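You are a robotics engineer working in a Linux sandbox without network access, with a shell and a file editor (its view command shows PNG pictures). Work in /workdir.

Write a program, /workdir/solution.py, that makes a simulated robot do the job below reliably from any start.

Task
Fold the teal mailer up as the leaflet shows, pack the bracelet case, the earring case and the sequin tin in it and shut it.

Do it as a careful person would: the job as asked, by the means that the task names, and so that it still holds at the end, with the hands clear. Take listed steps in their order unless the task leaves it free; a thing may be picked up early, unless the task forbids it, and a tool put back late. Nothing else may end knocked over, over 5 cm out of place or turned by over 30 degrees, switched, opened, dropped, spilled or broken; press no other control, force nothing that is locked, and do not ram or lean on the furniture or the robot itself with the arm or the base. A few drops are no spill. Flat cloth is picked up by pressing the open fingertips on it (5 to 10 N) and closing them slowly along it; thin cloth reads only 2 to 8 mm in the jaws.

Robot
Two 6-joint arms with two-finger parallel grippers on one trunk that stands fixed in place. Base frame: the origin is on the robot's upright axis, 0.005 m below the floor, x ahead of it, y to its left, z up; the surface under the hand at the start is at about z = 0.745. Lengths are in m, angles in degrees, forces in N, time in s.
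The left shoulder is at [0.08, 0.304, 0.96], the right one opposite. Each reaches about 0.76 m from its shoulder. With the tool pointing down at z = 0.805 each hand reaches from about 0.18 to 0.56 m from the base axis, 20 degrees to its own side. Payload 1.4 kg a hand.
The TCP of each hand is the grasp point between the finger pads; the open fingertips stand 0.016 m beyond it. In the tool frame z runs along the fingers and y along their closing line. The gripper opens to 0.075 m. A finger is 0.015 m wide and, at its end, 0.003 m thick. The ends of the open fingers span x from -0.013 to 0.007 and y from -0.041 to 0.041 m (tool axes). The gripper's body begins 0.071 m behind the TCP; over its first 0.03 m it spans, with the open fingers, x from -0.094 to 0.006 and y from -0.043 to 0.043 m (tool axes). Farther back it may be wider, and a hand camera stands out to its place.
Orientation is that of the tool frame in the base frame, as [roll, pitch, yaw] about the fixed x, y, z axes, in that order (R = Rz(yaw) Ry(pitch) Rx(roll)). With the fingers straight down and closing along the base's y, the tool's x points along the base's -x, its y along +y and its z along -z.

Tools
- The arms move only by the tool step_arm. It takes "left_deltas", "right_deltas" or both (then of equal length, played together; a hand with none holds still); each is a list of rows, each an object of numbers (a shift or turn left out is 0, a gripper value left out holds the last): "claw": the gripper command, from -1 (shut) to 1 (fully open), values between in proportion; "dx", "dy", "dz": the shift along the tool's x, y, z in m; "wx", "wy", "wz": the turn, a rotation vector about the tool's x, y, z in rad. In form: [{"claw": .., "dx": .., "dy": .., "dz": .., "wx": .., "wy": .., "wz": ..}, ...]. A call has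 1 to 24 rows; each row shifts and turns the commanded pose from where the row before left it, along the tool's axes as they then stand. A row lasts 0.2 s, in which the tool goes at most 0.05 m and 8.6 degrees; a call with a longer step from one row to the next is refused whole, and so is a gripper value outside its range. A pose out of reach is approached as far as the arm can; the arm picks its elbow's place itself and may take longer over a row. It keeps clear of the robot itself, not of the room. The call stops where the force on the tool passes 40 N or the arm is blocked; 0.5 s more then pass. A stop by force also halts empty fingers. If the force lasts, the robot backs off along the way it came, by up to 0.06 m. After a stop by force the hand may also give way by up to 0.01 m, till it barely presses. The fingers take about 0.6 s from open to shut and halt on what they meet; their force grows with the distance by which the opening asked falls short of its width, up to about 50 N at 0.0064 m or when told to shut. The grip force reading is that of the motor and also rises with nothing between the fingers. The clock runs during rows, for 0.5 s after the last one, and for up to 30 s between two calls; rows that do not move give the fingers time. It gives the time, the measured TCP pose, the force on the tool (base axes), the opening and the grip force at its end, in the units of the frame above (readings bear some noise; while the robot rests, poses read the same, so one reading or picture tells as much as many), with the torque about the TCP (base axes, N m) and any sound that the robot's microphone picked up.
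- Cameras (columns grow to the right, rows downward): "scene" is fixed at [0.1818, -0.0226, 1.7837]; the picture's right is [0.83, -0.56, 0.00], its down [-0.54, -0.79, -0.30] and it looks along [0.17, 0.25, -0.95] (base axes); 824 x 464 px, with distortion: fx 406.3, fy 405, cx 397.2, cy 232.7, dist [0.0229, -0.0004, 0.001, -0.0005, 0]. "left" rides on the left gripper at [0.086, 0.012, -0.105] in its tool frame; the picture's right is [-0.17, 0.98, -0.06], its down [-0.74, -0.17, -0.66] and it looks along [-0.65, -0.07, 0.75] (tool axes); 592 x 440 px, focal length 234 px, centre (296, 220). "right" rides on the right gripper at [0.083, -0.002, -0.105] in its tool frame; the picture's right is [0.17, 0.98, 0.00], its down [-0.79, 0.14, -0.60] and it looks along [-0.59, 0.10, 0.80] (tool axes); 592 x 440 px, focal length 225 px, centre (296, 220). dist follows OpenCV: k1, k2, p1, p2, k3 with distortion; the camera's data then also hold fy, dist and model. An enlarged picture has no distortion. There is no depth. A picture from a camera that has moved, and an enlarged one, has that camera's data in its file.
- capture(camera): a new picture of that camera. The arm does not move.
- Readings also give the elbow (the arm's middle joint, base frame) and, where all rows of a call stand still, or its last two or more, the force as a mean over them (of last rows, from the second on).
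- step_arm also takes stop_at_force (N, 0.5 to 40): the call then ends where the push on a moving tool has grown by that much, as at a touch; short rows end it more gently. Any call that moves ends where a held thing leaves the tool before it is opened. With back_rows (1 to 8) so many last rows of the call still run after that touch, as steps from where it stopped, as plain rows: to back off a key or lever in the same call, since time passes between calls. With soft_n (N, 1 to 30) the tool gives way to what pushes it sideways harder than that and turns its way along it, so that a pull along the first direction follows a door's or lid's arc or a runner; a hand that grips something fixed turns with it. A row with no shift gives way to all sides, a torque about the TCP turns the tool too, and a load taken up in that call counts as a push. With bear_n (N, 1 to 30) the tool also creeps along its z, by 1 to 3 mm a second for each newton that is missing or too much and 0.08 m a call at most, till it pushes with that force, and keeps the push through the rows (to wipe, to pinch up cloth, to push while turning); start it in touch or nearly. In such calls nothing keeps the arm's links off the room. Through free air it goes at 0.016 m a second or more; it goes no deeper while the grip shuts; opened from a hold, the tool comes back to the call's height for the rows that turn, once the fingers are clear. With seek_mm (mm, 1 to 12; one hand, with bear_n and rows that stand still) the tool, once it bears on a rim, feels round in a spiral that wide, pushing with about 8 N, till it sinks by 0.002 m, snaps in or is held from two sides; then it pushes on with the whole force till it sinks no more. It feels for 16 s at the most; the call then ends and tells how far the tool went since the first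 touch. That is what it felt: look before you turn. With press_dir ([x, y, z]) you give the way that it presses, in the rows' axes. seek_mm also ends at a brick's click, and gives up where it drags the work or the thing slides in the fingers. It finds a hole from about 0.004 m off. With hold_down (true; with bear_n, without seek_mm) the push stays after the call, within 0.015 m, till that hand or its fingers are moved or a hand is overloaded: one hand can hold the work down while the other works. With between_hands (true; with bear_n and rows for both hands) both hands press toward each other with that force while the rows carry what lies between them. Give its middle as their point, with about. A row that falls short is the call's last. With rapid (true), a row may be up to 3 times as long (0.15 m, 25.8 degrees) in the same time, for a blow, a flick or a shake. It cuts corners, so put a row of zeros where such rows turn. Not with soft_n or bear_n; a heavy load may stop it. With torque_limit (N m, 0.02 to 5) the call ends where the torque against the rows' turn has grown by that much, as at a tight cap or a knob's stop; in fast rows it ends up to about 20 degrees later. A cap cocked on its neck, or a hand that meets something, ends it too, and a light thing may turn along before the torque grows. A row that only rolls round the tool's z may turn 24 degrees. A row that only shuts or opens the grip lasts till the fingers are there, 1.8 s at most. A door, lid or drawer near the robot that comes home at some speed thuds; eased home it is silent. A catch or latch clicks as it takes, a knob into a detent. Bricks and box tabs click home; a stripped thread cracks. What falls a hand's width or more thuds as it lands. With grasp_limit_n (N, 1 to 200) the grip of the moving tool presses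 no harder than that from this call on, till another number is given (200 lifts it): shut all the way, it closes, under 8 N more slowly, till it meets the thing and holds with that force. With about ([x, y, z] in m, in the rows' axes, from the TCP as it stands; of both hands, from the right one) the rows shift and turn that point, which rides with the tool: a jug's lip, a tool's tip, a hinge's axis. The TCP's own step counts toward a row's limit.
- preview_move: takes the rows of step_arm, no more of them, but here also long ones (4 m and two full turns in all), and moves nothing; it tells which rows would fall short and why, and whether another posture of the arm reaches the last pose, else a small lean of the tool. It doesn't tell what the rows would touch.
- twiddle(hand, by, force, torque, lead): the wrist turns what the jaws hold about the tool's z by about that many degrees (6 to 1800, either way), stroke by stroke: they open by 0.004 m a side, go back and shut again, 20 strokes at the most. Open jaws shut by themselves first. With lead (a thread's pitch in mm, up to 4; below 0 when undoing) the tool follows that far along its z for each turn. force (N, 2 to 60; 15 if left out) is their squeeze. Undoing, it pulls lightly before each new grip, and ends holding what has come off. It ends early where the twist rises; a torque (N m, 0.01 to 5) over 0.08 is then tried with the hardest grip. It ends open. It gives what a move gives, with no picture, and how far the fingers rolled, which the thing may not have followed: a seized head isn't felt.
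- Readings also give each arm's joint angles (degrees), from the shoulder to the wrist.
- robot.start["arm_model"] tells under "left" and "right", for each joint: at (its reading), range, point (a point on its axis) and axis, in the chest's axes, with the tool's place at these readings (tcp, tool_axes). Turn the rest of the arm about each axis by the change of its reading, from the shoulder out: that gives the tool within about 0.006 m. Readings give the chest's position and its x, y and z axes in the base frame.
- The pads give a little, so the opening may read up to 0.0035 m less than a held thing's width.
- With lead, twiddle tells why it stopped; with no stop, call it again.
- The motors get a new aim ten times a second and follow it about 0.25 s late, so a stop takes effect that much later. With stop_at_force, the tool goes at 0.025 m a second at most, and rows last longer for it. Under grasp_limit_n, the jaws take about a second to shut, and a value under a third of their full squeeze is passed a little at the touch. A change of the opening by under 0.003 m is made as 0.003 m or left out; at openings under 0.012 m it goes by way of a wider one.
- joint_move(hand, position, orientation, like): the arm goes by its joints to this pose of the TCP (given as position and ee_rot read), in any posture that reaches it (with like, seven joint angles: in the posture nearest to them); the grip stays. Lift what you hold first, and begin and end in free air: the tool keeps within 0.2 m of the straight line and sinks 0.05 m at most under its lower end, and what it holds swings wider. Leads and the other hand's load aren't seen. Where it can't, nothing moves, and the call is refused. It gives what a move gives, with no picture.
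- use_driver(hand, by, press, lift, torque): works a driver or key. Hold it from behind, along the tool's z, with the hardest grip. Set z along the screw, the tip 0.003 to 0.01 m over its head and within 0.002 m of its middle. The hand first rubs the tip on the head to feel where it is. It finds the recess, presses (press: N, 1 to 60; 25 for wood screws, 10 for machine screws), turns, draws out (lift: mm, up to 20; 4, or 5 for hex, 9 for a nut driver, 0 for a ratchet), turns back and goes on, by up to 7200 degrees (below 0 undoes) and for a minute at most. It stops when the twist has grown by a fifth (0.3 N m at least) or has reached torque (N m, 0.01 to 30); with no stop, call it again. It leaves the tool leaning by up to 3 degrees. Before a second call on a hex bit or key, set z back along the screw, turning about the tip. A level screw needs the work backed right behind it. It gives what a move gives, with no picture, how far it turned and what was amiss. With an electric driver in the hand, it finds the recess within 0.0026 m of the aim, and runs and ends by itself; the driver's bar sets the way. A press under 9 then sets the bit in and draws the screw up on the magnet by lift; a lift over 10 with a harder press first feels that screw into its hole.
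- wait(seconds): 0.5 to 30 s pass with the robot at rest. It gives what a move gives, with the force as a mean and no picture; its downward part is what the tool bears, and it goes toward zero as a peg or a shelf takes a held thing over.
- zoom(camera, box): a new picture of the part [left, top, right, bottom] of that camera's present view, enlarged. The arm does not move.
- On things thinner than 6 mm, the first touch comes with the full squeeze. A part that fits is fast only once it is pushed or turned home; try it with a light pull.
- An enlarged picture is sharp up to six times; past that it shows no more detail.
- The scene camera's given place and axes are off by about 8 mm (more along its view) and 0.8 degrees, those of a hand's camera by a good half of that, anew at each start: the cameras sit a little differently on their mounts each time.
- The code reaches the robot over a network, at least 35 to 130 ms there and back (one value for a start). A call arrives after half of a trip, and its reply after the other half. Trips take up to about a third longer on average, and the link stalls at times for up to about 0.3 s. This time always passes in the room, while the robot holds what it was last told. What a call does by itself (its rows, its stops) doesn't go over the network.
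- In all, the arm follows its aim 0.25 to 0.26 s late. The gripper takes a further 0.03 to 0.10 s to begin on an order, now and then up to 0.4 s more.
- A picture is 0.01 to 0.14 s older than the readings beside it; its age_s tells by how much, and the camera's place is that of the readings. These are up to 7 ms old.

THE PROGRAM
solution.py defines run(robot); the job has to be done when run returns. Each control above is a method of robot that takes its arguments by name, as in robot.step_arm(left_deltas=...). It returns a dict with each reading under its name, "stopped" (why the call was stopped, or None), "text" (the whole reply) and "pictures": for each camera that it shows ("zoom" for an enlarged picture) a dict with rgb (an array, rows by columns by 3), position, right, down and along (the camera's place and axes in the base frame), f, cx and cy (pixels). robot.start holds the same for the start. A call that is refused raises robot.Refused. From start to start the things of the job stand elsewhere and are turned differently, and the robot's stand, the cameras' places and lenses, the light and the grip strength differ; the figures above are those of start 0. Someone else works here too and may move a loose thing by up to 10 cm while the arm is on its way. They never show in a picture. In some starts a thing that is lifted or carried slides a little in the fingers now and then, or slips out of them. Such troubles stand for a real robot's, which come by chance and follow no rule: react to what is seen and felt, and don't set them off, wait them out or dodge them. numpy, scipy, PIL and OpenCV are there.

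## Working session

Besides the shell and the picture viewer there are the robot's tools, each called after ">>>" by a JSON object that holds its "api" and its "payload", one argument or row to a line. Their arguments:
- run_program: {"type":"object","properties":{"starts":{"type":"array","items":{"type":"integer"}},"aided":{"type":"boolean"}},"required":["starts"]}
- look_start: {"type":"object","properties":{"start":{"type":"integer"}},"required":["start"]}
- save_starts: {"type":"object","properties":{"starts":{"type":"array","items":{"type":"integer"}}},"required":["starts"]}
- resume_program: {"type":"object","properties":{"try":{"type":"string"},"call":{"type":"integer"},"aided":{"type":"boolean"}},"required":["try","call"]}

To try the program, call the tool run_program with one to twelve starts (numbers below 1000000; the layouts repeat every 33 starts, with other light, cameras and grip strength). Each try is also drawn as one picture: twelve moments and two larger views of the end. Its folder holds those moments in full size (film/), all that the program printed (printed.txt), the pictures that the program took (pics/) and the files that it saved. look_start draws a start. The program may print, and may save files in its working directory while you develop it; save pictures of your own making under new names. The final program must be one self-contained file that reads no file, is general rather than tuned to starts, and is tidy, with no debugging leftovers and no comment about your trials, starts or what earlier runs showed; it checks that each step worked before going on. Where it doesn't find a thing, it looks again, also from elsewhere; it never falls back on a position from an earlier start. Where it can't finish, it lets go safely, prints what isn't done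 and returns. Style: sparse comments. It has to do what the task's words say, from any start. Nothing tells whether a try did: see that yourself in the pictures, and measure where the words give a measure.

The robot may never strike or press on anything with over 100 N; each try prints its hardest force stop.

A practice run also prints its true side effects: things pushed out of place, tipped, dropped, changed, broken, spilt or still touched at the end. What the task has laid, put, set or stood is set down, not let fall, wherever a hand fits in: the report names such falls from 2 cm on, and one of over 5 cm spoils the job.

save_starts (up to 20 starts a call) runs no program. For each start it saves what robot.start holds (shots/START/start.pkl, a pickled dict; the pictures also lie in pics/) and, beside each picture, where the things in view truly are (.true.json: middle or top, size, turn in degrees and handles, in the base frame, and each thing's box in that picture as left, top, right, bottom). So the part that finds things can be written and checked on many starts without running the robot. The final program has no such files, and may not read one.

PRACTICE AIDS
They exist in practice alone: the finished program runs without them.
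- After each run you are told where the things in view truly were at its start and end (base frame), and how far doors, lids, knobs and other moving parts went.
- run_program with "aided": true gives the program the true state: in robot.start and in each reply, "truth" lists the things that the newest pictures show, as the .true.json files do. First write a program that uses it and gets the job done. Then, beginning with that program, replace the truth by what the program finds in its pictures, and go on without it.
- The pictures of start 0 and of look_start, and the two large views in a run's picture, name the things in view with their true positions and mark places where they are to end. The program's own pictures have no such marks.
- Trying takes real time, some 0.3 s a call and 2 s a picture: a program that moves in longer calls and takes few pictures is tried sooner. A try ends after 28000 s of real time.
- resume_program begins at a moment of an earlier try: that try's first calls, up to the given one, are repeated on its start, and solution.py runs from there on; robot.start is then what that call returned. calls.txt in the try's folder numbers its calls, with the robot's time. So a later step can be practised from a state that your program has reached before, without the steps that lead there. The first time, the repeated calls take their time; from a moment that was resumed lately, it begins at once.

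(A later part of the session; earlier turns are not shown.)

>>> {"api": "run_program", "payload": {
  "starts": [63,61,43,34,42,44,45,46,47,48,49,57],
  "aided": true
}}

```text
start 63: the program ran to its end; ended at 1464 s after 783 calls; force stops 0; side effects: none; picture: runs/129_start63/film.png
truly, at the start (base frame, m): teal mailer middle [0.297, 0.36, 0.745], turned -70.0 degrees; bracelet case middle [0.388, -0.035, 0.761], turned 15.0 degrees; teal mailer inside top [0.3, 0.362, 0.746], turned -70.0 degrees; earring case middle [0.5, -0.006, 0.761], turned 77.0 degrees; sequin tin middle [0.568, 0.001, 0.761], turned 180.0 degrees; teal mailer front wall middle [0.21, 0.328, 0.745], turned to 0.0 degrees (shut 90.0, open 0.0); teal mailer back wall middle [0.384, 0.393, 0.745], turned to -0.0 degrees (shut 90.0, open 0.0); teal mailer left outer wall middle [0.251, 0.482, 0.745], turned to 0.0 degrees (shut 90.0, open 0.0); teal mailer right outer wall middle [0.342, 0.239, 0.745], turned to 0.0 degrees (shut 90.0, open 0.0); teal mailer left front ear middle [0.168, 0.443, 0.745], turned to -0.0 degrees (shut 90.0, open 0.0); teal mailer right front ear middle [0.253, 0.214, 0.745], turned to -0.0 degrees (shut 90.0, open 0.0); order board middle [0.478, -0.023, 0.748], turned 107.0 degrees; teal mailer left back ear middle [0.34, 0.507, 0.745], turned to 0.0 degrees (shut 90.0, open 0.0); teal mailer left wall top middle [0.239, 0.515, 0.745], turned to 0.0 degrees (shut 90.0, open 0.0); teal mailer right back ear middle [0.425, 0.278, 0.745], turned to 0.0 degrees (shut 90.0, open 0.0); teal mailer right wall top middle [0.354, 0.206, 0.745], turned to 0.0 degrees (shut 90.0, open 0.0)
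truly, at the end (base frame, m): teal mailer middle [0.333, 0.174, 0.745], turned -59.0 degrees; teal mailer left wall top middle [0.285, 0.256, 0.808], turned to 91.4 degrees (shut 90.0, open 0.0); teal mailer left outer wall middle [0.283, 0.259, 0.776], turned to 89.6 degrees (shut 90.0, open 0.0); teal mailer left inner wall middle [0.287, 0.252, 0.777], turned to 88.0 degrees (shut 90.0, open 0.0); teal mailer left lid wing middle [0.29, 0.248, 0.782], turned to 93.0 degrees (shut 90.0, open 0.0); teal mailer left front ear middle [0.255, 0.238, 0.775], turned to 89.5 degrees (shut 90.0, open 0.0); order board middle [0.478, -0.02, 0.748], turned 107.0 degrees; polishing cloth middle [0.368, 0.905, 0.761], its own corners [[0.399, 0.992, 0.744], [0.347, 0.987, 0.751], [0.368, 0.809, 0.744], [0.451, 0.913, 0.756]], 29% lying open; teal mailer right front ear middle [0.352, 0.074, 0.775], turned to 89.5 degrees (shut 90.0, open 0.0); teal mailer right wall top middle [0.382, 0.092, 0.808], turned to 92.0 degrees (shut 90.0, open 0.0); teal mailer right outer wall middle [0.384, 0.089, 0.776], turned to 89.6 degrees (shut 90.0, open 0.0); teal mailer back wall middle [0.386, 0.205, 0.776], turned to 91.2 degrees (shut 90.0, open 0.0); teal mailer right inner wall middle [0.38, 0.095, 0.776], turned to 87.4 degrees (shut 90.0, open 0.0); teal mailer right lid wing middle [0.377, 0.1, 0.782], turned to 93.2 degrees (shut 90.0, open 0.0); teal mailer lid middle [0.334, 0.174, 0.805], turned to 91.0 degrees (shut 90.0, open 0.0)
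truly, parts that move: teal mailer front wall turns from 90 (shut) to 0 (open) degrees: 0 at the start, 0 to 150.3 on the way, 89.2 at the end; teal mailer back wall turns from 90 (shut) to 0 (open) degrees: -0 at the start, -0.3 to 160 on the way, 91.2 at the end; teal mailer left outer wall turns from 90 (shut) to 0 (open) degrees: 0 at the start, -0.1 to 90.4 on the way, 89.6 at the end; teal mailer right outer wall turns from 90 (shut) to 0 (open) degrees: 0 at the start, 0 to 90.5 on the way, 89.6 at the end; teal mailer left front ear turns from 90 (shut) to 0 (open) degrees: -0 at the start, -33.1 to 154.3 on the way, 89.5 at the end; teal mailer right front ear turns from 90 (shut) to 0 (open) degrees: -0 at the start, -33.1 to 153.1 on the way, 89.5 at the end; teal mailer left back ear turns from 90 (shut) to 0 (open) degrees: 0 at the start, -74 to 153.5 on the way, 89.6 at the end; teal mailer left wall top turns from 90 (shut) to 0 (open) degrees: 0 at the start, -1.5 to 105.9 on the way, 91.4 at the end

start 61: the program ran to its end; ended at 1557 s after 822 calls; force stops 0; side effects: none; picture: runs/129_start61/film.png
truly, at the start (base frame, m): teal mailer middle [0.316, 0.206, 0.736], turned -80.0 degrees; bracelet case middle [0.527, -0.137, 0.752], turned -46.0 degrees; teal mailer inside top [0.32, 0.206, 0.738], turned -80.0 degrees; earring case middle [0.433, -0.16, 0.752], turned -152.0 degrees; sequin tin middle [0.345, -0.151, 0.752], turned -71.0 degrees; teal mailer right outer wall middle [0.339, 0.078, 0.736], turned to 0.0 degrees (shut 90.0, open 0.0); teal mailer front wall middle [0.225, 0.189, 0.736], turned to 0.0 degrees (shut 90.0, open 0.0); order board middle [0.448, -0.152, 0.739], turned -79.0 degrees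; teal mailer right front ear middle [0.247, 0.069, 0.736], turned to -0.0 degrees (shut 90.0, open 0.0); teal mailer right wall top middle [0.345, 0.043, 0.736], turned to 0.0 degrees (shut 90.0, open 0.0); teal mailer right inner wall middle [0.351, 0.009, 0.736], turned to 0.0 degrees (shut 90.0, open 0.0); teal mailer back wall middle [0.408, 0.222, 0.736], turned to -0.0 degrees (shut 90.0, open 0.0); teal mailer right back ear middle [0.428, 0.101, 0.736], turned to 0.0 degrees (shut 90.0, open 0.0); teal mailer left outer wall middle [0.293, 0.334, 0.736], turned to 0.0 degrees (shut 90.0, open 0.0); teal mailer left front ear middle [0.204, 0.31, 0.736], turned to -0.0 degrees (shut 90.0, open 0.0); teal mailer left back ear middle [0.385, 0.342, 0.736], turned to 0.0 degrees (shut 90.0, open 0.0)
truly, at the end (base frame, m): teal mailer middle [0.404, 0.117, 0.736], turned -84.0 degrees; order board middle [0.45, -0.15, 0.739], turned -79.0 degrees; teal mailer right wall top middle [0.414, 0.022, 0.799], turned to 91.9 degrees (shut 90.0, open 0.0); teal mailer right front ear middle [0.38, 0.019, 0.767], turned to 89.5 degrees (shut 90.0, open 0.0); teal mailer right outer wall middle [0.415, 0.019, 0.768], turned to 89.6 degrees (shut 90.0, open 0.0); teal mailer right inner wall middle [0.414, 0.026, 0.768], turned to 87.4 degrees (shut 90.0, open 0.0); teal mailer right lid wing middle [0.413, 0.032, 0.773], turned to 93.8 degrees (shut 90.0, open 0.0); teal mailer left wall top middle [0.394, 0.212, 0.799], turned to 88.9 degrees (shut 90.0, open 0.0); teal mailer left front ear middle [0.36, 0.208, 0.767], turned to 89.5 degrees (shut 90.0, open 0.0); teal mailer left outer wall middle [0.394, 0.215, 0.768], turned to 89.6 degrees (shut 90.0, open 0.0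); teal mailer left inner wall middle [0.395, 0.208, 0.768], turned to 90.4 degrees (shut 90.0, open 0.0); teal mailer left lid wing middle [0.396, 0.204, 0.773], turned to 89.1 degrees (shut 90.0, open 0.0)
truly, parts that move: teal mailer right outer wall turns from 90 (shut) to 0 (open) degrees: 0 at the start, 0 to 90.4 on the way, 89.6 at the end; teal mailer front wall turns from 90 (shut) to 0 (open) degrees: 0 at the start, 0 to 148.1 on the way, 89.2 at the end; teal mailer right front ear turns from 90 (shut) to 0 (open) degrees: -0 at the start, -26 to 154.1 on the way, 89.5 at the end; teal mailer right wall top turns from 90 (shut) to 0 (open) degrees: 0 at the start, -0.6 to 104.8 on the way, 91.9 at the end; teal mailer right inner wall turns from 90 (shut) to 0 (open) degrees: 0 at the start, -4.8 to 110.6 on the way, 87.4 at the end; teal mailer back wall turns from 90 (shut) to 0 (open) degrees: -0 at the start, -0.1 to 158.5 on the way, 91.2 at the end; teal mailer right back ear turns from 90 (shut) to 0 (open) degrees: 0 at the start, -69.4 to 160.7 on the way, 89.5 at the end; teal mailer left outer wall turns from 90 (shut) to 0 (open) degrees: 0 at the start, -0.1 to 90.4 on the way, 89.6 at the end

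start 43: the program ran to its end; ended at 1414 s after 773 calls; force stops 0; side effects: none; picture: runs/129_start43/film.png
truly, at the start (base frame, m): teal mailer middle [0.418, 0.217, 0.735], turned -80.0 degrees; bracelet case middle [0.507, -0.218, 0.751], turned 131.0 degrees; teal mailer inside top [0.422, 0.217, 0.737], turned -80.0 degrees; earring case middle [0.461, -0.131, 0.751], turned 104.0 degrees; sequin tin middle [0.406, -0.085, 0.751], turned 108.0 degrees; order board middle [0.464, -0.162, 0.738], turned -142.0 degrees; teal mailer right front ear middle [0.349, 0.08, 0.735], turned to -0.0 degrees (shut 90.0, open 0.0); teal mailer right inner wall middle [0.452, 0.021, 0.735], turned to 0.0 degrees (shut 90.0, open 0.0); teal mailer front wall middle [0.327, 0.201, 0.735], turned to 0.0 degrees (shut 90.0, open 0.0); teal mailer right wall top middle [0.446, 0.054, 0.735], turned to 0.0 degrees (shut 90.0, open 0.0); teal mailer right outer wall middle [0.44, 0.089, 0.735], turned to 0.0 degrees (shut 90.0, open 0.0); teal mailer left front ear middle [0.307, 0.322, 0.735], turned to -0.0 degrees (shut 90.0, open 0.0); teal mailer left outer wall middle [0.396, 0.345, 0.735], turned to 0.0 degrees (shut 90.0, open 0.0); teal mailer back wall middle [0.51, 0.233, 0.735], turned to -0.0 degrees (shut 90.0, open 0.0); teal mailer right back ear middle [0.529, 0.112, 0.735], turned to 0.0 degrees (shut 90.0, open 0.0); teal mailer left wall top middle [0.39, 0.379, 0.735], turned to 0.0 degrees (shut 90.0, open 0.0)
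truly, at the end (base frame, m): teal mailer middle [0.415, 0.125, 0.735], turned -76.0 degrees; order board middle [0.464, -0.162, 0.738], turned -142.0 degrees; teal mailer left wall top middle [0.392, 0.217, 0.798], turned to 88.6 degrees (shut 90.0, open 0.0); teal mailer left outer wall middle [0.391, 0.22, 0.767], turned to 89.6 degrees (shut 90.0, open 0.0); teal mailer left front ear middle [0.359, 0.209, 0.766], turned to 89.5 degrees (shut 90.0, open 0.0); teal mailer left lid wing middle [0.395, 0.208, 0.772], turned to 93.2 degrees (shut 90.0, open 0.0); teal mailer right front ear middle [0.405, 0.024, 0.766], turned to 89.5 degrees (shut 90.0, open 0.0); teal mailer right wall top middle [0.439, 0.032, 0.798], turned to 89.3 degrees (shut 90.0, open 0.0)
truly, parts that move: teal mailer right front ear turns from 90 (shut) to 0 (open) degrees: -0 at the start, -36.5 to 153.7 on the way, 89.5 at the end; teal mailer right inner wall turns from 90 (shut) to 0 (open) degrees: 0 at the start, -5.2 to 111.6 on the way, 90.1 at the end; teal mailer front wall turns from 90 (shut) to 0 (open) degrees: 0 at the start, 0 to 151 on the way, 89.2 at the end; teal mailer right wall top turns from 90 (shut) to 0 (open) degrees: 0 at the start, -0.5 to 105.1 on the way, 89.3 at the end; teal mailer right outer wall turns from 90 (shut) to 0 (open) degrees: 0 at the start, -0.1 to 90.4 on the way, 89.6 at the end; teal mailer left front ear turns from 90 (shut) to 0 (open) degrees: -0 at the start, -36.5 to 154.2 on the way, 89.5 at the end; teal mailer left outer wall turns from 90 (shut) to 0 (open) degrees: 0 at the start, -0.1 to 90.4 on the way, 89.6 at the end; teal mailer back wall turns from 90 (shut) to 0 (open) degrees: -0 at the start, -0.2 to 158.5 on the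 way, 91.2 at the end

start 34: the program ran to its end; ended at 1589 s after 818 calls; force stops 0; side effects: none; picture: runs/129_start34/film.png
truly, at the start (base frame, m): teal mailer middle [0.364, 0.125, 0.744], turned -90.0 degrees; bracelet case middle [0.287, -0.121, 0.761], turned -158.0 degrees; teal mailer inside top [0.368, 0.125, 0.746], turned -90.0 degrees; earring case middle [0.392, -0.113, 0.761], turned 57.0 degrees; sequin tin middle [0.469, -0.104, 0.761], turned 154.0 degrees; teal mailer front wall middle [0.272, 0.126, 0.744], turned to 0.0 degrees (shut 90.0, open 0.0); order board middle [0.367, -0.101, 0.748], turned 96.0 degrees; teal mailer right inner wall middle [0.363, -0.074, 0.744], turned to -0.0 degrees (shut 90.0, open 0.0); teal mailer right wall top middle [0.364, -0.04, 0.744], turned to -0.0 degrees (shut 90.0, open 0.0); teal mailer left front ear middle [0.273, 0.248, 0.744], turned to -0.0 degrees (shut 90.0, open 0.0); teal mailer right front ear middle [0.272, 0.003, 0.744], turned to -0.0 degrees (shut 90.0, open 0.0); teal mailer left outer wall middle [0.365, 0.255, 0.744], turned to -0.0 degrees (shut 90.0, open 0.0); teal mailer right outer wall middle [0.364, -0.005, 0.744], turned to 0.0 degrees (shut 90.0, open 0.0); teal mailer back wall middle [0.457, 0.125, 0.744], turned to -0.0 degrees (shut 90.0, open 0.0); teal mailer left wall top middle [0.365, 0.29, 0.744], turned to 0.0 degrees (shut 90.0, open 0.0); teal mailer left back ear middle [0.456, 0.247, 0.744], turned to 0.0 degrees (shut 90.0, open 0.0)
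truly, at the end (base frame, m): teal mailer middle [0.385, 0.093, 0.744], turned -76.0 degrees; order board middle [0.37, -0.098, 0.747], turned 95.0 degrees; teal mailer right wall top middle [0.408, 0.001, 0.807], turned to 91.7 degrees (shut 90.0, open 0.0); teal mailer right front ear middle [0.374, -0.007, 0.775], turned to 89.5 degrees (shut 90.0, open 0.0); teal mailer right outer wall middle [0.409, -0.002, 0.776], turned to 89.6 degrees (shut 90.0, open 0.0); teal mailer right inner wall middle [0.407, 0.005, 0.776], turned to 87.7 degrees (shut 90.0, open 0.0); teal mailer right lid wing middle [0.406, 0.011, 0.781], turned to 94.0 degrees (shut 90.0, open 0.0); teal mailer left wall top middle [0.363, 0.186, 0.807], turned to 89.8 degrees (shut 90.0, open 0.0); polishing cloth middle [0.552, 0.799, 0.76], its own corners [[0.605, 0.874, 0.743], [0.553, 0.883, 0.75], [0.527, 0.706, 0.743], [0.634, 0.785, 0.756]], 29% lying open; teal mailer left outer wall middle [0.362, 0.189, 0.776], turned to 89.6 degrees (shut 90.0, open 0.0); teal mailer left front ear middle [0.329, 0.178, 0.775], turned to 89.5 degrees (shut 90.0, open 0.0); teal mailer left lid wing middle [0.365, 0.178, 0.781], turned to 89.1 degrees (shut 90.0, open 0.0); teal mailer front wall middle [0.325, 0.079, 0.775], turned to 89.2 degrees (shut 90.0, open 0.0); teal mailer tuck flap middle [0.328, 0.08, 0.774], turned to 88.6 degrees (shut 90.0, open 0.0)
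truly, parts that move: teal mailer front wall turns from 90 (shut) to 0 (open) degrees: 0 at the start, 0 to 152.9 on the way, 89.2 at the end; teal mailer right inner wall turns from 90 (shut) to 0 (open) degrees: -0 at the start, -3 to 110.8 on the way, 87.7 at the end; teal mailer right wall top turns from 90 (shut) to 0 (open) degrees: -0 at the start, -1 to 101.2 on the way, 91.7 at the end; teal mailer left front ear turns from 90 (shut) to 0 (open) degrees: -0 at the start, -43.2 to 152.3 on the way, 89.5 at the end; teal mailer right front ear turns from 90 (shut) to 0 (open) degrees: -0 at the start, -43.2 to 154.8 on the way, 89.5 at the end; teal mailer left outer wall turns from 90 (shut) to 0 (open) degrees: -0 at the start, -0.1 to 90.4 on the way, 89.6 at the end; teal mailer right outer wall turns from 90 (shut) to 0 (open) degrees: 0 at the start, 0 to 90.4 on the way, 89.6 at the end; teal mailer back wall turns from 90 (shut) to 0 (open) degrees: -0 at the start, -0 to 156.5 on the way, 91.2 at the end

start 42: the program ran to its end; ended at 1443 s after 771 calls; force stops 0; side effects: none; picture: runs/129_start42/film.png
truly, at the start (base frame, m): teal mailer middle [0.413, -0.024, 0.743], turned -92.0 degrees; bracelet case middle [0.477, -0.353, 0.76], turned -71.0 degrees; teal mailer inside top [0.417, -0.025, 0.745], turned -92.0 degrees; earring case middle [0.396, -0.315, 0.76], turned -4.0 degrees; sequin tin middle [0.317, -0.267, 0.76], turned 167.0 degrees; teal mailer front wall middle [0.321, -0.021, 0.743], turned to 0.0 degrees (shut 90.0, open 0.0); teal mailer left front ear middle [0.326, 0.101, 0.743], turned to 0.0 degrees (shut 90.0, open 0.0); teal mailer left outer wall middle [0.417, 0.106, 0.743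], turned to 0.0 degrees (shut 90.0, open 0.0); teal mailer left wall top middle [0.419, 0.14, 0.743], turned to -0.0 degrees (shut 90.0, open 0.0); teal mailer right front ear middle [0.318, -0.144, 0.743], turned to -0.0 degrees (shut 90.0, open 0.0); teal mailer left inner wall middle [0.42, 0.175, 0.743], turned to -0.0 degrees (shut 90.0, open 0.0); teal mailer right outer wall middle [0.409, -0.154, 0.743], turned to 0.0 degrees (shut 90.0, open 0.0); teal mailer back wall middle [0.507, -0.027, 0.743], turned to -0.0 degrees (shut 90.0, open 0.0); teal mailer left back ear middle [0.509, 0.095, 0.743], turned to 0.0 degrees (shut 90.0, open 0.0); teal mailer right wall top middle [0.408, -0.189, 0.743], turned to -0.0 degrees (shut 90.0, open 0.0); teal mailer right inner wall middle [0.407, -0.223, 0.743], turned to -0.0 degrees (shut 90.0, open 0.0)
truly, at the end (base frame, m): order board middle [0.442, -0.287, 0.746], turned -136.0 degrees; polishing cloth middle [0.617, 0.6, 0.759], its own corners [[0.676, 0.671, 0.742], [0.626, 0.683, 0.749], [0.585, 0.509, 0.742], [0.698, 0.579, 0.755]], 29% lying open; teal mailer left wall top middle [0.41, 0.187, 0.806], turned to 89.7 degrees (shut 90.0, open 0.0); teal mailer left front ear middle [0.376, 0.187, 0.774], turned to 89.5 degrees (shut 90.0, open 0.0); teal mailer left outer wall middle [0.41, 0.19, 0.775], turned to 89.6 degrees (shut 90.0, open 0.0); teal mailer left inner wall middle [0.41, 0.183, 0.775], turned to 89.6 degrees (shut 90.0, open 0.0); teal mailer left lid wing middle [0.41, 0.177, 0.781], turned to 93.3 degrees (shut 90.0, open 0.0)
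truly, parts that move: teal mailer front wall turns from 90 (shut) to 0 (open) degrees: 0 at the start, 0 to 149.3 on the way, 89.2 at the end; teal mailer left front ear turns from 90 (shut) to 0 (open) degrees: 0 at the start, -29.5 to 150.9 on the way, 89.5 at the end; teal mailer left outer wall turns from 90 (shut) to 0 (open) degrees: 0 at the start, -0.1 to 90.4 on the way, 89.6 at the end; teal mailer left wall top turns from 90 (shut) to 0 (open) degrees: -0 at the start, -0.2 to 99.6 on the way, 89.7 at the end; teal mailer right front ear turns from 90 (shut) to 0 (open) degrees: -0 at the start, -29.5 to 151.4 on the way, 89.5 at the end; teal mailer left inner wall turns from 90 (shut) to 0 (open) degrees: -0 at the start, -2 to 104.7 on the way, 89.6 at the end; teal mailer right outer wall turns from 90 (shut) to 0 (open) degrees: 0 at the start, -0.3 to 90.4 on the way, 89.6 at the end; teal mailer back wall turns from 90 (shut) to 0 (open) degrees: -0 at the start, -0 to 158.6 on the way, 91.2 at the end

start 44: the program ran to its end; ended at 1710 s after 893 calls; force stops 1, the hardest at 41 N; side effects: none; picture: runs/129_start44/film.png
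truly, at the start (base frame, m): teal mailer middle [0.358, 0.213, 0.738], turned -69.0 degrees; bracelet case middle [0.398, -0.19, 0.754], turned 161.0 degrees; teal mailer inside top [0.362, 0.215, 0.74], turned -69.0 degrees; earring case middle [0.323, -0.123, 0.754], turned 38.0 degrees; sequin tin middle [0.265, -0.056, 0.754], turned 96.0 degrees; teal mailer back wall middle [0.445, 0.247, 0.738], turned to -0.0 degrees (shut 90.0, open 0.0); teal mailer left outer wall middle [0.312, 0.335, 0.738], turned to 0.0 degrees (shut 90.0, open 0.0); order board middle [0.338, -0.119, 0.741], turned -131.0 degrees; teal mailer left back ear middle [0.4, 0.36, 0.738], turned to 0.0 degrees (shut 90.0, open 0.0); teal mailer left wall top middle [0.299, 0.367, 0.738], turned to 0.0 degrees (shut 90.0, open 0.0); teal mailer right front ear middle [0.317, 0.066, 0.738], turned to -0.0 degrees (shut 90.0, open 0.0); teal mailer front wall middle [0.272, 0.18, 0.738], turned to 0.0 degrees (shut 90.0, open 0.0); teal mailer left front ear middle [0.229, 0.295, 0.738], turned to -0.0 degrees (shut 90.0, open 0.0); teal mailer left inner wall middle [0.287, 0.399, 0.738], turned to 0.0 degrees (shut 90.0, open 0.0); teal mailer lid middle [0.531, 0.28, 0.738], turned to -0.0 degrees (shut 90.0, open 0.0); teal mailer left lid wing middle [0.492, 0.383, 0.738], turned to 0.0 degrees (shut 90.0, open 0.0)
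truly, at the end (base frame, m): teal mailer middle [0.408, 0.109, 0.738], turned -84.0 degrees; order board middle [0.338, -0.119, 0.741], turned -131.0 degrees; teal mailer right wall top middle [0.418, 0.015, 0.801], turned to 90.1 degrees (shut 90.0, open 0.0); teal mailer right front ear middle [0.384, 0.011, 0.769], turned to 89.5 degrees (shut 90.0, open 0.0); teal mailer right outer wall middle [0.419, 0.011, 0.77], turned to 89.6 degrees (shut 90.0, open 0.0); teal mailer left wall top middle [0.397, 0.204, 0.801], turned to 88.8 degrees (shut 90.0, open 0.0); teal mailer right inner wall middle [0.418, 0.019, 0.77], turned to 89.2 degrees (shut 90.0, open 0.0); teal mailer right lid wing middle [0.418, 0.024, 0.776], turned to 93.5 degrees (shut 90.0, open 0.0); teal mailer left front ear middle [0.363, 0.2, 0.769], turned to 89.5 degrees (shut 90.0, open 0.0); teal mailer left outer wall middle [0.397, 0.207, 0.77], turned to 89.6 degrees (shut 90.0, open 0.0); polishing cloth middle [0.534, 0.812, 0.754], its own corners [[0.588, 0.887, 0.737], [0.537, 0.896, 0.744], [0.508, 0.72, 0.737], [0.616, 0.797, 0.75]], 29% lying open; teal mailer left inner wall middle [0.398, 0.2, 0.77], turned to 90.5 degrees (shut 90.0, open 0.0); teal mailer left lid wing middle [0.399, 0.194, 0.776], turned to 93.5 degrees (shut 90.0, open 0.0)
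truly, parts that move: teal mailer back wall turns from 90 (shut) to 0 (open) degrees: -0 at the start, -0 to 160.9 on the way, 91.2 at the end; teal mailer left outer wall turns from 90 (shut) to 0 (open) degrees: 0 at the start, -0.1 to 90.4 on the way, 89.6 at the end; teal mailer left back ear turns from 90 (shut) to 0 (open) degrees: 0 at the start, -77.1 to 156.9 on the way, 89.6 at the end; teal mailer left wall top turns from 90 (shut) to 0 (open) degrees: 0 at the start, -0.1 to 103 on the way, 88.8 at the end; teal mailer right front ear turns from 90 (shut) to 0 (open) degrees: -0 at the start, -54.9 to 153.8 on the way, 89.5 at the end; teal mailer front wall turns from 90 (shut) to 0 (open) degrees: 0 at the start, 0 to 156.4 on the way, 89.2 at the end; teal mailer left front ear turns from 90 (shut) to 0 (open) degrees: -0 at the start, -54.9 to 154.7 on the way, 89.5 at the end; teal mailer left inner wall turns from 90 (shut) to 0 (open) degrees: 0 at the start, -2.3 to 110.7 on the way, 90.5 at the end
While trying to start the front wall: stopped in row 2 (left hand): the force on the tool passed its limit at 41 N (the readings are from after the stop); the commanded pose is now the measured one.
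While trying to raise the back wall: an arm fell short.
While trying to raise the back wall: an arm fell short.
While trying to raise the back wall: an arm fell short.
While trying to raise the back wall: an arm fell short.
While trying to raise the back wall: an arm fell short.
While trying to raise the back wall: an arm fell short.
While trying to raise the back wall: an arm fell short.

start 45: the program ran to its end; ended at 1545 s after 808 calls; force stops 0; side effects: none; picture: runs/129_start45/film.png
truly, at the start (base frame, m): teal mailer middle [0.4, 0.095, 0.742], turned -98.0 degrees; bracelet case middle [0.498, -0.207, 0.758], turned 96.0 degrees; teal mailer inside top [0.404, 0.094, 0.744], turned -98.0 degrees; earring case middle [0.388, -0.193, 0.758], turned 134.0 degrees; sequin tin middle [0.317, -0.218, 0.758], turned -92.0 degrees; order board middle [0.418, -0.208, 0.745], turned -89.0 degrees; teal mailer right inner wall middle [0.373, -0.103, 0.742], turned to 0.0 degrees (shut 90.0, open 0.0); teal mailer right wall top middle [0.378, -0.069, 0.742], turned to 0.0 degrees (shut 90.0, open 0.0); teal mailer front wall middle [0.308, 0.107, 0.742], turned to 0.0 degrees (shut 90.0, open 0.0); teal mailer right outer wall middle [0.383, -0.034, 0.742], turned to 0.0 degrees (shut 90.0, open 0.0); teal mailer left front ear middle [0.326, 0.228, 0.742], turned to -0.0 degrees (shut 90.0, open 0.0); teal mailer right front ear middle [0.293, -0.014, 0.742], turned to -0.0 degrees (shut 90.0, open 0.0); teal mailer right back ear middle [0.474, -0.039, 0.742], turned to 0.0 degrees (shut 90.0, open 0.0); teal mailer left outer wall middle [0.418, 0.223, 0.742], turned to 0.0 degrees (shut 90.0, open 0.0); teal mailer left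 wall top middle [0.422, 0.258, 0.742], turned to 0.0 degrees (shut 90.0, open 0.0); teal mailer back wall middle [0.492, 0.082, 0.742], turned to -0.0 degrees (shut 90.0, open 0.0)
truly, at the end (base frame, m): teal mailer middle [0.43, 0.101, 0.742], turned -87.0 degrees; order board middle [0.418, -0.208, 0.745], turned -89.0 degrees; teal mailer left wall top middle [0.424, 0.196, 0.805], turned to 88.4 degrees (shut 90.0, open 0.0); teal mailer right wall top middle [0.435, 0.006, 0.805], turned to 91.7 degrees (shut 90.0, open 0.0); teal mailer right front ear middle [0.401, 0.004, 0.773], turned to 89.5 degrees (shut 90.0, open 0.0); teal mailer left front ear middle [0.39, 0.194, 0.773], turned to 89.5 degrees (shut 90.0, open 0.0); teal mailer left outer wall middle [0.424, 0.199, 0.774], turned to 89.6 degrees (shut 90.0, open 0.0); teal mailer right outer wall middle [0.435, 0.002, 0.774], turned to 89.6 degrees (shut 90.0, open 0.0); teal mailer left lid wing middle [0.425, 0.187, 0.779], turned to 92.9 degrees (shut 90.0, open 0.0); teal mailer right inner wall middle [0.435, 0.01, 0.774], turned to 87.6 degrees (shut 90.0, open 0.0)
truly, parts that move: teal mailer right inner wall turns from 90 (shut) to 0 (open) degrees: 0 at the start, -6.9 to 121.2 on the way, 87.6 at the end; teal mailer right wall top turns from 90 (shut) to 0 (open) degrees: 0 at the start, -0.3 to 104.3 on the way, 91.7 at the end; teal mailer front wall turns from 90 (shut) to 0 (open) degrees: 0 at the start, 0 to 151 on the way, 89.2 at the end; teal mailer right outer wall turns from 90 (shut) to 0 (open) degrees: 0 at the start, -0.5 to 90.4 on the way, 89.6 at the end; teal mailer left front ear turns from 90 (shut) to 0 (open) degrees: -0 at the start, -36.5 to 154 on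 the way, 89.5 at the end; teal mailer right front ear turns from 90 (shut) to 0 (open) degrees: -0 at the start, -36.5 to 155.8 on the way, 89.5 at the end; teal mailer right back ear turns from 90 (shut) to 0 (open) degrees: 0 at the start, -53.7 to 156.5 on the way, 89.5 at the end; teal mailer left outer wall turns from 90 (shut) to 0 (open) degrees: 0 at the start, -0.1 to 90.4 on the way, 89.6 at the end

start 46: the program ran to its end; ended at 1478 s after 794 calls; force stops 0; side effects: none; picture: runs/129_start46/film.png
truly, at the start (base frame, m): teal mailer middle [0.471, 0.214, 0.741], turned -88.0 degrees; bracelet case middle [0.507, -0.19, 0.757], turned 101.0 degrees; teal mailer inside top [0.475, 0.214, 0.743], turned -88.0 degrees; earring case middle [0.616, -0.161, 0.757], turned -46.0 degrees; sequin tin middle [0.683, -0.096, 0.757], turned -139.0 degrees; teal mailer front wall middle [0.378, 0.21, 0.741], turned to 0.0 degrees (shut 90.0, open 0.0); teal mailer right front ear middle [0.384, 0.088, 0.741], turned to -0.0 degrees (shut 90.0, open 0.0); teal mailer right outer wall middle [0.476, 0.084, 0.741], turned to 0.0 degrees (shut 90.0, open 0.0); teal mailer left front ear middle [0.374, 0.332, 0.741], turned to -0.0 degrees (shut 90.0, open 0.0); teal mailer right wall top middle [0.477, 0.049, 0.741], turned to 0.0 degrees (shut 90.0, open 0.0); teal mailer left outer wall middle [0.465, 0.343, 0.741], turned to 0.0 degrees (shut 90.0, open 0.0); teal mailer right inner wall middle [0.479, 0.015, 0.741], turned to 0.0 degrees (shut 90.0, open 0.0); teal mailer back wall middle [0.564, 0.217, 0.741], turned to -0.0 degrees (shut 90.0, open 0.0); teal mailer right back ear middle [0.567, 0.095, 0.741], turned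 to 0.0 degrees (shut 90.0, open 0.0); teal mailer left wall top middle [0.464, 0.378, 0.741], turned to 0.0 degrees (shut 90.0, open 0.0); teal mailer left back ear middle [0.557, 0.339, 0.741], turned to 0.0 degrees (shut 90.0, open 0.0)
truly, at the end (base frame, m): teal mailer middle [0.41, 0.108, 0.741], turned -83.0 degrees; teal mailer right wall top middle [0.421, 0.013, 0.804], turned to 90.2 degrees (shut 90.0, open 0.0); polishing cloth middle [0.562, 0.761, 0.757], its own corners [[0.603, 0.843, 0.74], [0.551, 0.844, 0.747], [0.551, 0.665, 0.74], [0.645, 0.759, 0.753]], 29% lying open; teal mailer right front ear middle [0.387, 0.009, 0.772], turned to 89.5 degrees (shut 90.0, open 0.0); teal mailer left wall top middle [0.399, 0.203, 0.804], turned to 89.3 degrees (shut 90.0, open 0.0); teal mailer right outer wall middle [0.422, 0.01, 0.773], turned to 89.6 degrees (shut 90.0, open 0.0); order board middle [0.581, -0.158, 0.744], turned 113.0 degrees; teal mailer left outer wall middle [0.399, 0.206, 0.773], turned to 89.6 degrees (shut 90.0, open 0.0); teal mailer right inner wall middle [0.421, 0.017, 0.773], turned to 89.1 degrees (shut 90.0, open 0.0); teal mailer left front ear middle [0.365, 0.198, 0.772], turned to 89.5 degrees (shut 90.0, open 0.0); teal mailer right lid wing middle [0.42, 0.023, 0.778], turned to 93.3 degrees (shut 90.0, open 0.0); teal mailer left inner wall middle [0.4, 0.199, 0.773], turned to 90.0 degrees (shut 90.0, open 0.0); teal mailer left lid wing middle [0.4, 0.193, 0.778], turned to 93.0 degrees (shut 90.0, open 0.0)
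truly, parts that move: teal mailer front wall turns from 90 (shut) to 0 (open) degrees: 0 at the start, 0 to 154.7 on the way, 89.2 at the end; teal mailer right front ear turns from 90 (shut) to 0 (open) degrees: -0 at the start, -49.2 to 155.6 on the way, 89.5 at the end; teal mailer right outer wall turns from 90 (shut) to 0 (open) degrees: 0 at the start, 0 to 90.4 on the way, 89.6 at the end; teal mailer left front ear turns from 90 (shut) to 0 (open) degrees: -0 at the start, -49.2 to 155.2 on the way, 89.5 at the end; teal mailer right wall top turns from 90 (shut) to 0 (open) degrees: 0 at the start, 0 to 108.4 on the way, 90.2 at the end; teal mailer left outer wall turns from 90 (shut) to 0 (open) degrees: 0 at the start, -0.1 to 90.4 on the way, 89.6 at the end; teal mailer right inner wall turns from 90 (shut) to 0 (open) degrees: 0 at the start, -4.3 to 113.4 on the way, 89.1 at the end; teal mailer back wall turns from 90 (shut) to 0 (open) degrees: -0 at the start, -0.2 to 157.5 on the way, 91.2 at the end

start 47: the program ran to its end; ended at 1536 s after 798 calls; force stops 0; side effects: none; picture: runs/129_start47/film.png
truly, at the start (base frame, m): teal mailer middle [0.332, 0.359, 0.739], turned -117.0 degrees; bracelet case middle [0.398, -0.028, 0.755], turned -20.0 degrees; teal mailer inside top [0.336, 0.357, 0.741], turned -117.0 degrees; earring case middle [0.39, -0.108, 0.755], turned 103.0 degrees; sequin tin middle [0.369, -0.195, 0.755], turned 23.0 degrees; teal mailer right outer wall middle [0.273, 0.243, 0.739], turned to 0.0 degrees (shut 90.0, open 0.0); teal mailer right back ear middle [0.359, 0.209, 0.739], turned to 0.0 degrees (shut 90.0, open 0.0); teal mailer right wall top middle [0.258, 0.212,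 0.739], turned to 0.0 degrees (shut 90.0, open 0.0); teal mailer back wall middle [0.415, 0.317, 0.739], turned to -0.0 degrees (shut 90.0, open 0.0); teal mailer right front ear middle [0.195, 0.291, 0.739], turned to -0.0 degrees (shut 90.0, open 0.0); teal mailer right inner wall middle [0.242, 0.181, 0.739], turned to 0.0 degrees (shut 90.0, open 0.0); teal mailer front wall middle [0.249, 0.401, 0.739], turned to 0.0 degrees (shut 90.0, open 0.0); teal mailer right lid wing middle [0.448, 0.177, 0.739], turned to 0.0 degrees (shut 90.0, open 0.0); teal mailer lid middle [0.497, 0.276, 0.739], turned to 0.0 degrees (shut 90.0, open 0.0); teal mailer left outer wall middle [0.39, 0.475, 0.739], turned to 0.0 degrees (shut 90.0, open 0.0); teal mailer left back ear middle [0.469, 0.427, 0.739], turned to 0.0 degrees (shut 90.0, open 0.0)
truly, at the end (base frame, m): teal mailer middle [0.349, 0.181, 0.739], turned -68.0 degrees; order board middle [0.386, -0.105, 0.742], turned -10.0 degrees; teal mailer left wall top middle [0.313, 0.269, 0.802], turned to 88.9 degrees (shut 90.0, open 0.0); teal mailer left outer wall middle [0.312, 0.272, 0.771], turned to 89.6 degrees (shut 90.0, open 0.0); teal mailer left lid wing middle [0.317, 0.26, 0.776], turned to 93.5 degrees (shut 90.0, open 0.0); polishing cloth middle [0.419, 0.819, 0.755], its own corners [[0.464, 0.899, 0.738], [0.412, 0.903, 0.745], [0.403, 0.724, 0.738], [0.502, 0.813, 0.751]], 29% lying open; teal mailer left front ear middle [0.281, 0.256, 0.77], turned to 89.5 degrees (shut 90.0, open 0.0); teal mailer lid middle [0.349, 0.181, 0.8], turned to 91.0 degrees (shut 90.0, open 0.0); teal mailer back wall middle [0.405, 0.204, 0.771], turned to 91.2 degrees (shut 90.0, open 0.0)
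truly, parts that move: teal mailer right outer wall turns from 90 (shut) to 0 (open) degrees: 0 at the start, -0.1 to 90.4 on the way, 89.6 at the end; teal mailer right back ear turns from 90 (shut) to 0 (open) degrees: 0 at the start, -65.3 to 155 on the way, 89.5 at the end; teal mailer right wall top turns from 90 (shut) to 0 (open) degrees: 0 at the start, -1.4 to 104.3 on the way, 92.3 at the end; teal mailer back wall turns from 90 (shut) to 0 (open) degrees: -0 at the start, -0 to 157.5 on the way, 91.2 at the end; teal mailer right front ear turns from 90 (shut) to 0 (open) degrees: -0 at the start, -25.9 to 152.7 on the way, 89.5 at the end; teal mailer right inner wall turns from 90 (shut) to 0 (open) degrees: 0 at the start, -4 to 111.8 on the way, 87.1 at the end; teal mailer front wall turns from 90 (shut) to 0 (open) degrees: 0 at the start, 0 to 148 on the way, 89.2 at the end; teal mailer right lid wing turns from 90 (shut) to 0 (open) degrees: 0 at the start, 0 to 172 on the way, 94.3 at the end

start 48: the program ran to its end; ended at 1488 s after 743 calls; force stops 0; side effects: none; picture: runs/129_start48/film.png
truly, at the start (base frame, m): teal mailer middle [0.419, 0.093, 0.743], turned -77.0 degrees; bracelet case middle [0.52, -0.243, 0.759], turned -143.0 degrees; teal mailer inside top [0.423, 0.094, 0.744], turned -77.0 degrees; earring case middle [0.39, -0.217, 0.759], turned -28.0 degrees; sequin tin middle [0.308, -0.218, 0.759], turned 143.0 degrees; teal mailer front wall middle [0.329, 0.073, 0.743], turned to 0.0 degrees (shut 90.0, open 0.0); teal mailer right front ear middle [0.357, -0.046, 0.743], turned to -0.0 degrees (shut 90.0, open 0.0); teal mailer left front ear middle [0.303, 0.193, 0.743], turned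 to -0.0 degrees (shut 90.0, open 0.0); order board middle [0.428, -0.231, 0.746], turned -96.0 degrees; teal mailer right outer wall middle [0.448, -0.033, 0.743], turned to 0.0 degrees (shut 90.0, open 0.0); teal mailer left outer wall middle [0.391, 0.22, 0.743], turned to 0.0 degrees (shut 90.0, open 0.0); teal mailer right inner wall middle [0.463, -0.101, 0.743], turned to 0.0 degrees (shut 90.0, open 0.0); teal mailer right wall top middle [0.455, -0.067, 0.743], turned to 0.0 degrees (shut 90.0, open 0.0); teal mailer left wall top middle [0.383, 0.254, 0.743], turned to 0.0 degrees (shut 90.0, open 0.0); teal mailer back wall middle [0.51, 0.114, 0.743], turned to -0.0 degrees (shut 90.0, open 0.0); teal mailer left inner wall middle [0.376, 0.288, 0.743], turned to 0.0 degrees (shut 90.0, open 0.0)
truly, at the end (base frame, m): teal mailer middle [0.395, 0.087, 0.743], turned -82.0 degrees; order board middle [0.428, -0.231, 0.746], turned -96.0 degrees; teal mailer right wall top middle [0.408, -0.007, 0.806], turned to 87.6 degrees (shut 90.0, open 0.0); teal mailer right front ear middle [0.374, -0.012, 0.773], turned to 89.5 degrees (shut 90.0, open 0.0); teal mailer left wall top middle [0.382, 0.182, 0.806], turned to 89.6 degrees (shut 90.0, open 0.0); teal mailer right outer wall middle [0.409, -0.01, 0.774], turned to 89.6 degrees (shut 90.0, open 0.0); teal mailer right inner wall middle [0.408, -0.003, 0.775], turned to 91.8 degrees (shut 90.0, open 0.0); teal mailer left outer wall middle [0.381, 0.185, 0.774], turned to 89.6 degrees (shut 90.0, open 0.0); teal mailer right lid wing middle [0.407, 0.003, 0.78], turned to 93.4 degrees (shut 90.0, open 0.0); teal mailer left inner wall middle [0.382, 0.178, 0.775], turned to 89.8 degrees (shut 90.0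, open 0.0)
truly, parts that move: teal mailer front wall turns from 90 (shut) to 0 (open) degrees: 0 at the start, 0 to 156.8 on the way, 89.2 at the end; teal mailer right front ear turns from 90 (shut) to 0 (open) degrees: -0 at the start, -56.6 to 154 on the way, 89.5 at the end; teal mailer left front ear turns from 90 (shut) to 0 (open) degrees: -0 at the start, -56.6 to 154.9 on the way, 89.5 at the end; teal mailer right outer wall turns from 90 (shut) to 0 (open) degrees: 0 at the start, -0.1 to 90.4 on the way, 89.6 at the end; teal mailer left outer wall turns from 90 (shut) to 0 (open) degrees: 0 at the start, -0.1 to 90.4 on the way, 89.6 at the end; teal mailer right inner wall turns from 90 (shut) to 0 (open) degrees: 0 at the start, -2.4 to 121.6 on the way, 91.8 at the end; teal mailer right wall top turns from 90 (shut) to 0 (open) degrees: 0 at the start, 0 to 98.8 on the way, 87.6 at the end; teal mailer left wall top turns from 90 (shut) to 0 (open) degrees: 0 at the start, -1 to 99.5 on the way, 89.6 at the end

start 49: the program ran to its end; ended at 1535 s after 803 calls; force stops 0; side effects: none; picture: runs/129_start49/film.png
truly, at the start (base frame, m): teal mailer middle [0.466, -0.009, 0.738], turned -64.0 degrees; bracelet case middle [0.431, -0.294, 0.754], turned -158.0 degrees; teal mailer inside top [0.469, -0.007, 0.74], turned -64.0 degrees; earring case middle [0.534, -0.333, 0.754], turned -127.0 degrees; sequin tin middle [0.576, -0.418, 0.754], turned 130.0 degrees; teal mailer left front ear middle [0.33, 0.061, 0.738], turned to -0.0 degrees (shut 90.0, open 0.0); teal mailer front wall middle [0.382, -0.049, 0.738], turned to 0.0 degrees (shut 90.0, open 0.0); teal mailer left outer wall middle [0.409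, 0.108, 0.738], turned to 0.0 degrees (shut 90.0, open 0.0); teal mailer left wall top middle [0.393, 0.139, 0.738], turned to 0.0 degrees (shut 90.0, open 0.0); teal mailer left inner wall middle [0.378, 0.17, 0.738], turned to 0.0 degrees (shut 90.0, open 0.0); teal mailer right front ear middle [0.437, -0.159, 0.738], turned to -0.0 degrees (shut 90.0, open 0.0); teal mailer left back ear middle [0.494, 0.142, 0.738], turned to 0.0 degrees (shut 90.0, open 0.0); teal mailer back wall middle [0.549, 0.032, 0.738], turned to -0.0 degrees (shut 90.0, open 0.0); teal mailer right outer wall middle [0.523, -0.126, 0.738], turned to 0.0 degrees (shut 90.0, open 0.0); order board middle [0.499, -0.336, 0.741], turned 58.0 degrees; teal mailer right wall top middle [0.538, -0.157, 0.738], turned to 0.0 degrees (shut 90.0, open 0.0)
truly, at the end (base frame, m): order board middle [0.499, -0.335, 0.741], turned 58.0 degrees; teal mailer left wall top middle [0.403, 0.197, 0.801], turned to 89.5 degrees (shut 90.0, open 0.0); teal mailer left outer wall middle [0.402, 0.201, 0.77], turned to 89.6 degrees (shut 90.0, open 0.0); teal mailer left inner wall middle [0.403, 0.193, 0.77], turned to 89.8 degrees (shut 90.0, open 0.0); teal mailer left lid wing middle [0.403, 0.188, 0.775], turned to 93.1 degrees (shut 90.0, open 0.0)
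truly, parts that move: teal mailer left front ear turns from 90 (shut) to 0 (open) degrees: -0 at the start, -24 to 152.6 on the way, 89.5 at the end; teal mailer front wall turns from 90 (shut) to 0 (open) degrees: 0 at the start, 0 to 147.3 on the way, 89.2 at the end; teal mailer left outer wall turns from 90 (shut) to 0 (open) degrees: 0 at the start, -0.1 to 90.4 on the way, 89.6 at the end; teal mailer left wall top turns from 90 (shut) to 0 (open) degrees: 0 at the start, -0.3 to 101.5 on the way, 89.5 at the end; teal mailer left inner wall turns from 90 (shut) to 0 (open) degrees: 0 at the start, -1.7 to 105.7 on the way, 89.8 at the end; teal mailer right front ear turns from 90 (shut) to 0 (open) degrees: -0 at the start, -24 to 154 on the way, 89.5 at the end; teal mailer left back ear turns from 90 (shut) to 0 (open) degrees: 0 at the start, -44.3 to 154.9 on the way, 89.6 at the end; teal mailer back wall turns from 90 (shut) to 0 (open) degrees: -0 at the start, -0 to 151.2 on the way, 91.2 at the end
While trying to pack the sequin tin: the sequin tin has moved.

start 57: the program ran to its end; ended at 1496 s after 802 calls; force stops 0; side effects: none; picture: runs/129_start57/film.png
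truly, at the start (base frame, m): teal mailer middle [0.458, 0.162, 0.741], turned -68.0 degrees; bracelet case middle [0.414, -0.104, 0.757], turned -35.0 degrees; teal mailer inside top [0.461, 0.164, 0.742], turned -68.0 degrees; earring case middle [0.509, -0.188, 0.757], turned -138.0 degrees; sequin tin middle [0.556, -0.234, 0.757], turned -35.0 degrees; teal mailer front wall middle [0.372, 0.127, 0.741], turned to 0.0 degrees (shut 90.0, open 0.0); order board middle [0.485, -0.16, 0.744], turned 58.0 degrees; teal mailer left front ear middle [0.326, 0.24, 0.741], turned to -0.0 degrees (shut 90.0, open 0.0); teal mailer right front ear middle [0.42, 0.014, 0.741], turned to -0.0 degrees (shut 90.0, open 0.0); teal mailer left outer wall middle [0.408, 0.282, 0.741], turned to 0.0 degrees (shut 90.0, open 0.0); teal mailer right outer wall middle [0.507, 0.042, 0.741], turned to 0.0 degrees (shut 90.0, open 0.0); teal mailer left wall top middle [0.395, 0.314, 0.741], turned to 0.0 degrees (shut 90.0, open 0.0); teal mailer right wall top middle [0.52, 0.01, 0.741], turned to 0.0 degrees (shut 90.0, open 0.0); teal mailer right inner wall middle [0.534, -0.022, 0.741], turned to 0.0 degrees (shut 90.0, open 0.0); teal mailer back wall middle [0.544, 0.197, 0.741], turned to -0.0 degrees (shut 90.0, open 0.0); teal mailer left inner wall middle [0.382, 0.346, 0.741], turned to 0.0 degrees (shut 90.0, open 0.0)
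truly, at the end (base frame, m): teal mailer middle [0.42, 0.116, 0.741], turned -75.0 degrees; order board middle [0.486, -0.159, 0.744], turned 59.0 degrees; teal mailer left wall top middle [0.395, 0.208, 0.804], turned to 89.5 degrees (shut 90.0, open 0.0); teal mailer left outer wall middle [0.394, 0.212, 0.773], turned to 89.6 degrees (shut 90.0, open 0.0); teal mailer left inner wall middle [0.396, 0.205, 0.773], turned to 89.9 degrees (shut 90.0, open 0.0); teal mailer left lid wing middle [0.398, 0.199, 0.778], turned to 93.0 degrees (shut 90.0, open 0.0)
truly, parts that move: teal mailer front wall turns from 90 (shut) to 0 (open) degrees: 0 at the start, 0 to 151.1 on the way, 89.2 at the end; teal mailer left front ear turns from 90 (shut) to 0 (open) degrees: -0 at the start, -36.6 to 153.9 on the way, 89.5 at the end; teal mailer right front ear turns from 90 (shut) to 0 (open) degrees: -0 at the start, -36.6 to 154.1 on the way, 89.5 at the end; teal mailer left outer wall turns from 90 (shut) to 0 (open) degrees: 0 at the start, -0.1 to 90.4 on the way, 89.6 at the end; teal mailer right outer wall turns from 90 (shut) to 0 (open) degrees: 0 at the start, -0.5 to 90.4 on the way, 89.6 at the end; teal mailer left wall top turns from 90 (shut) to 0 (open) degrees: 0 at the start, -0.4 to 95 on the way, 89.5 at the end; teal mailer right wall top turns from 90 (shut) to 0 (open) degrees: 0 at the start, -0.6 to 95.6 on the way, 93 at the end; teal mailer right inner wall turns from 90 (shut) to 0 (open) degrees: 0 at the start, -2.5 to 115.4 on the way, 86.4 at the end
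```

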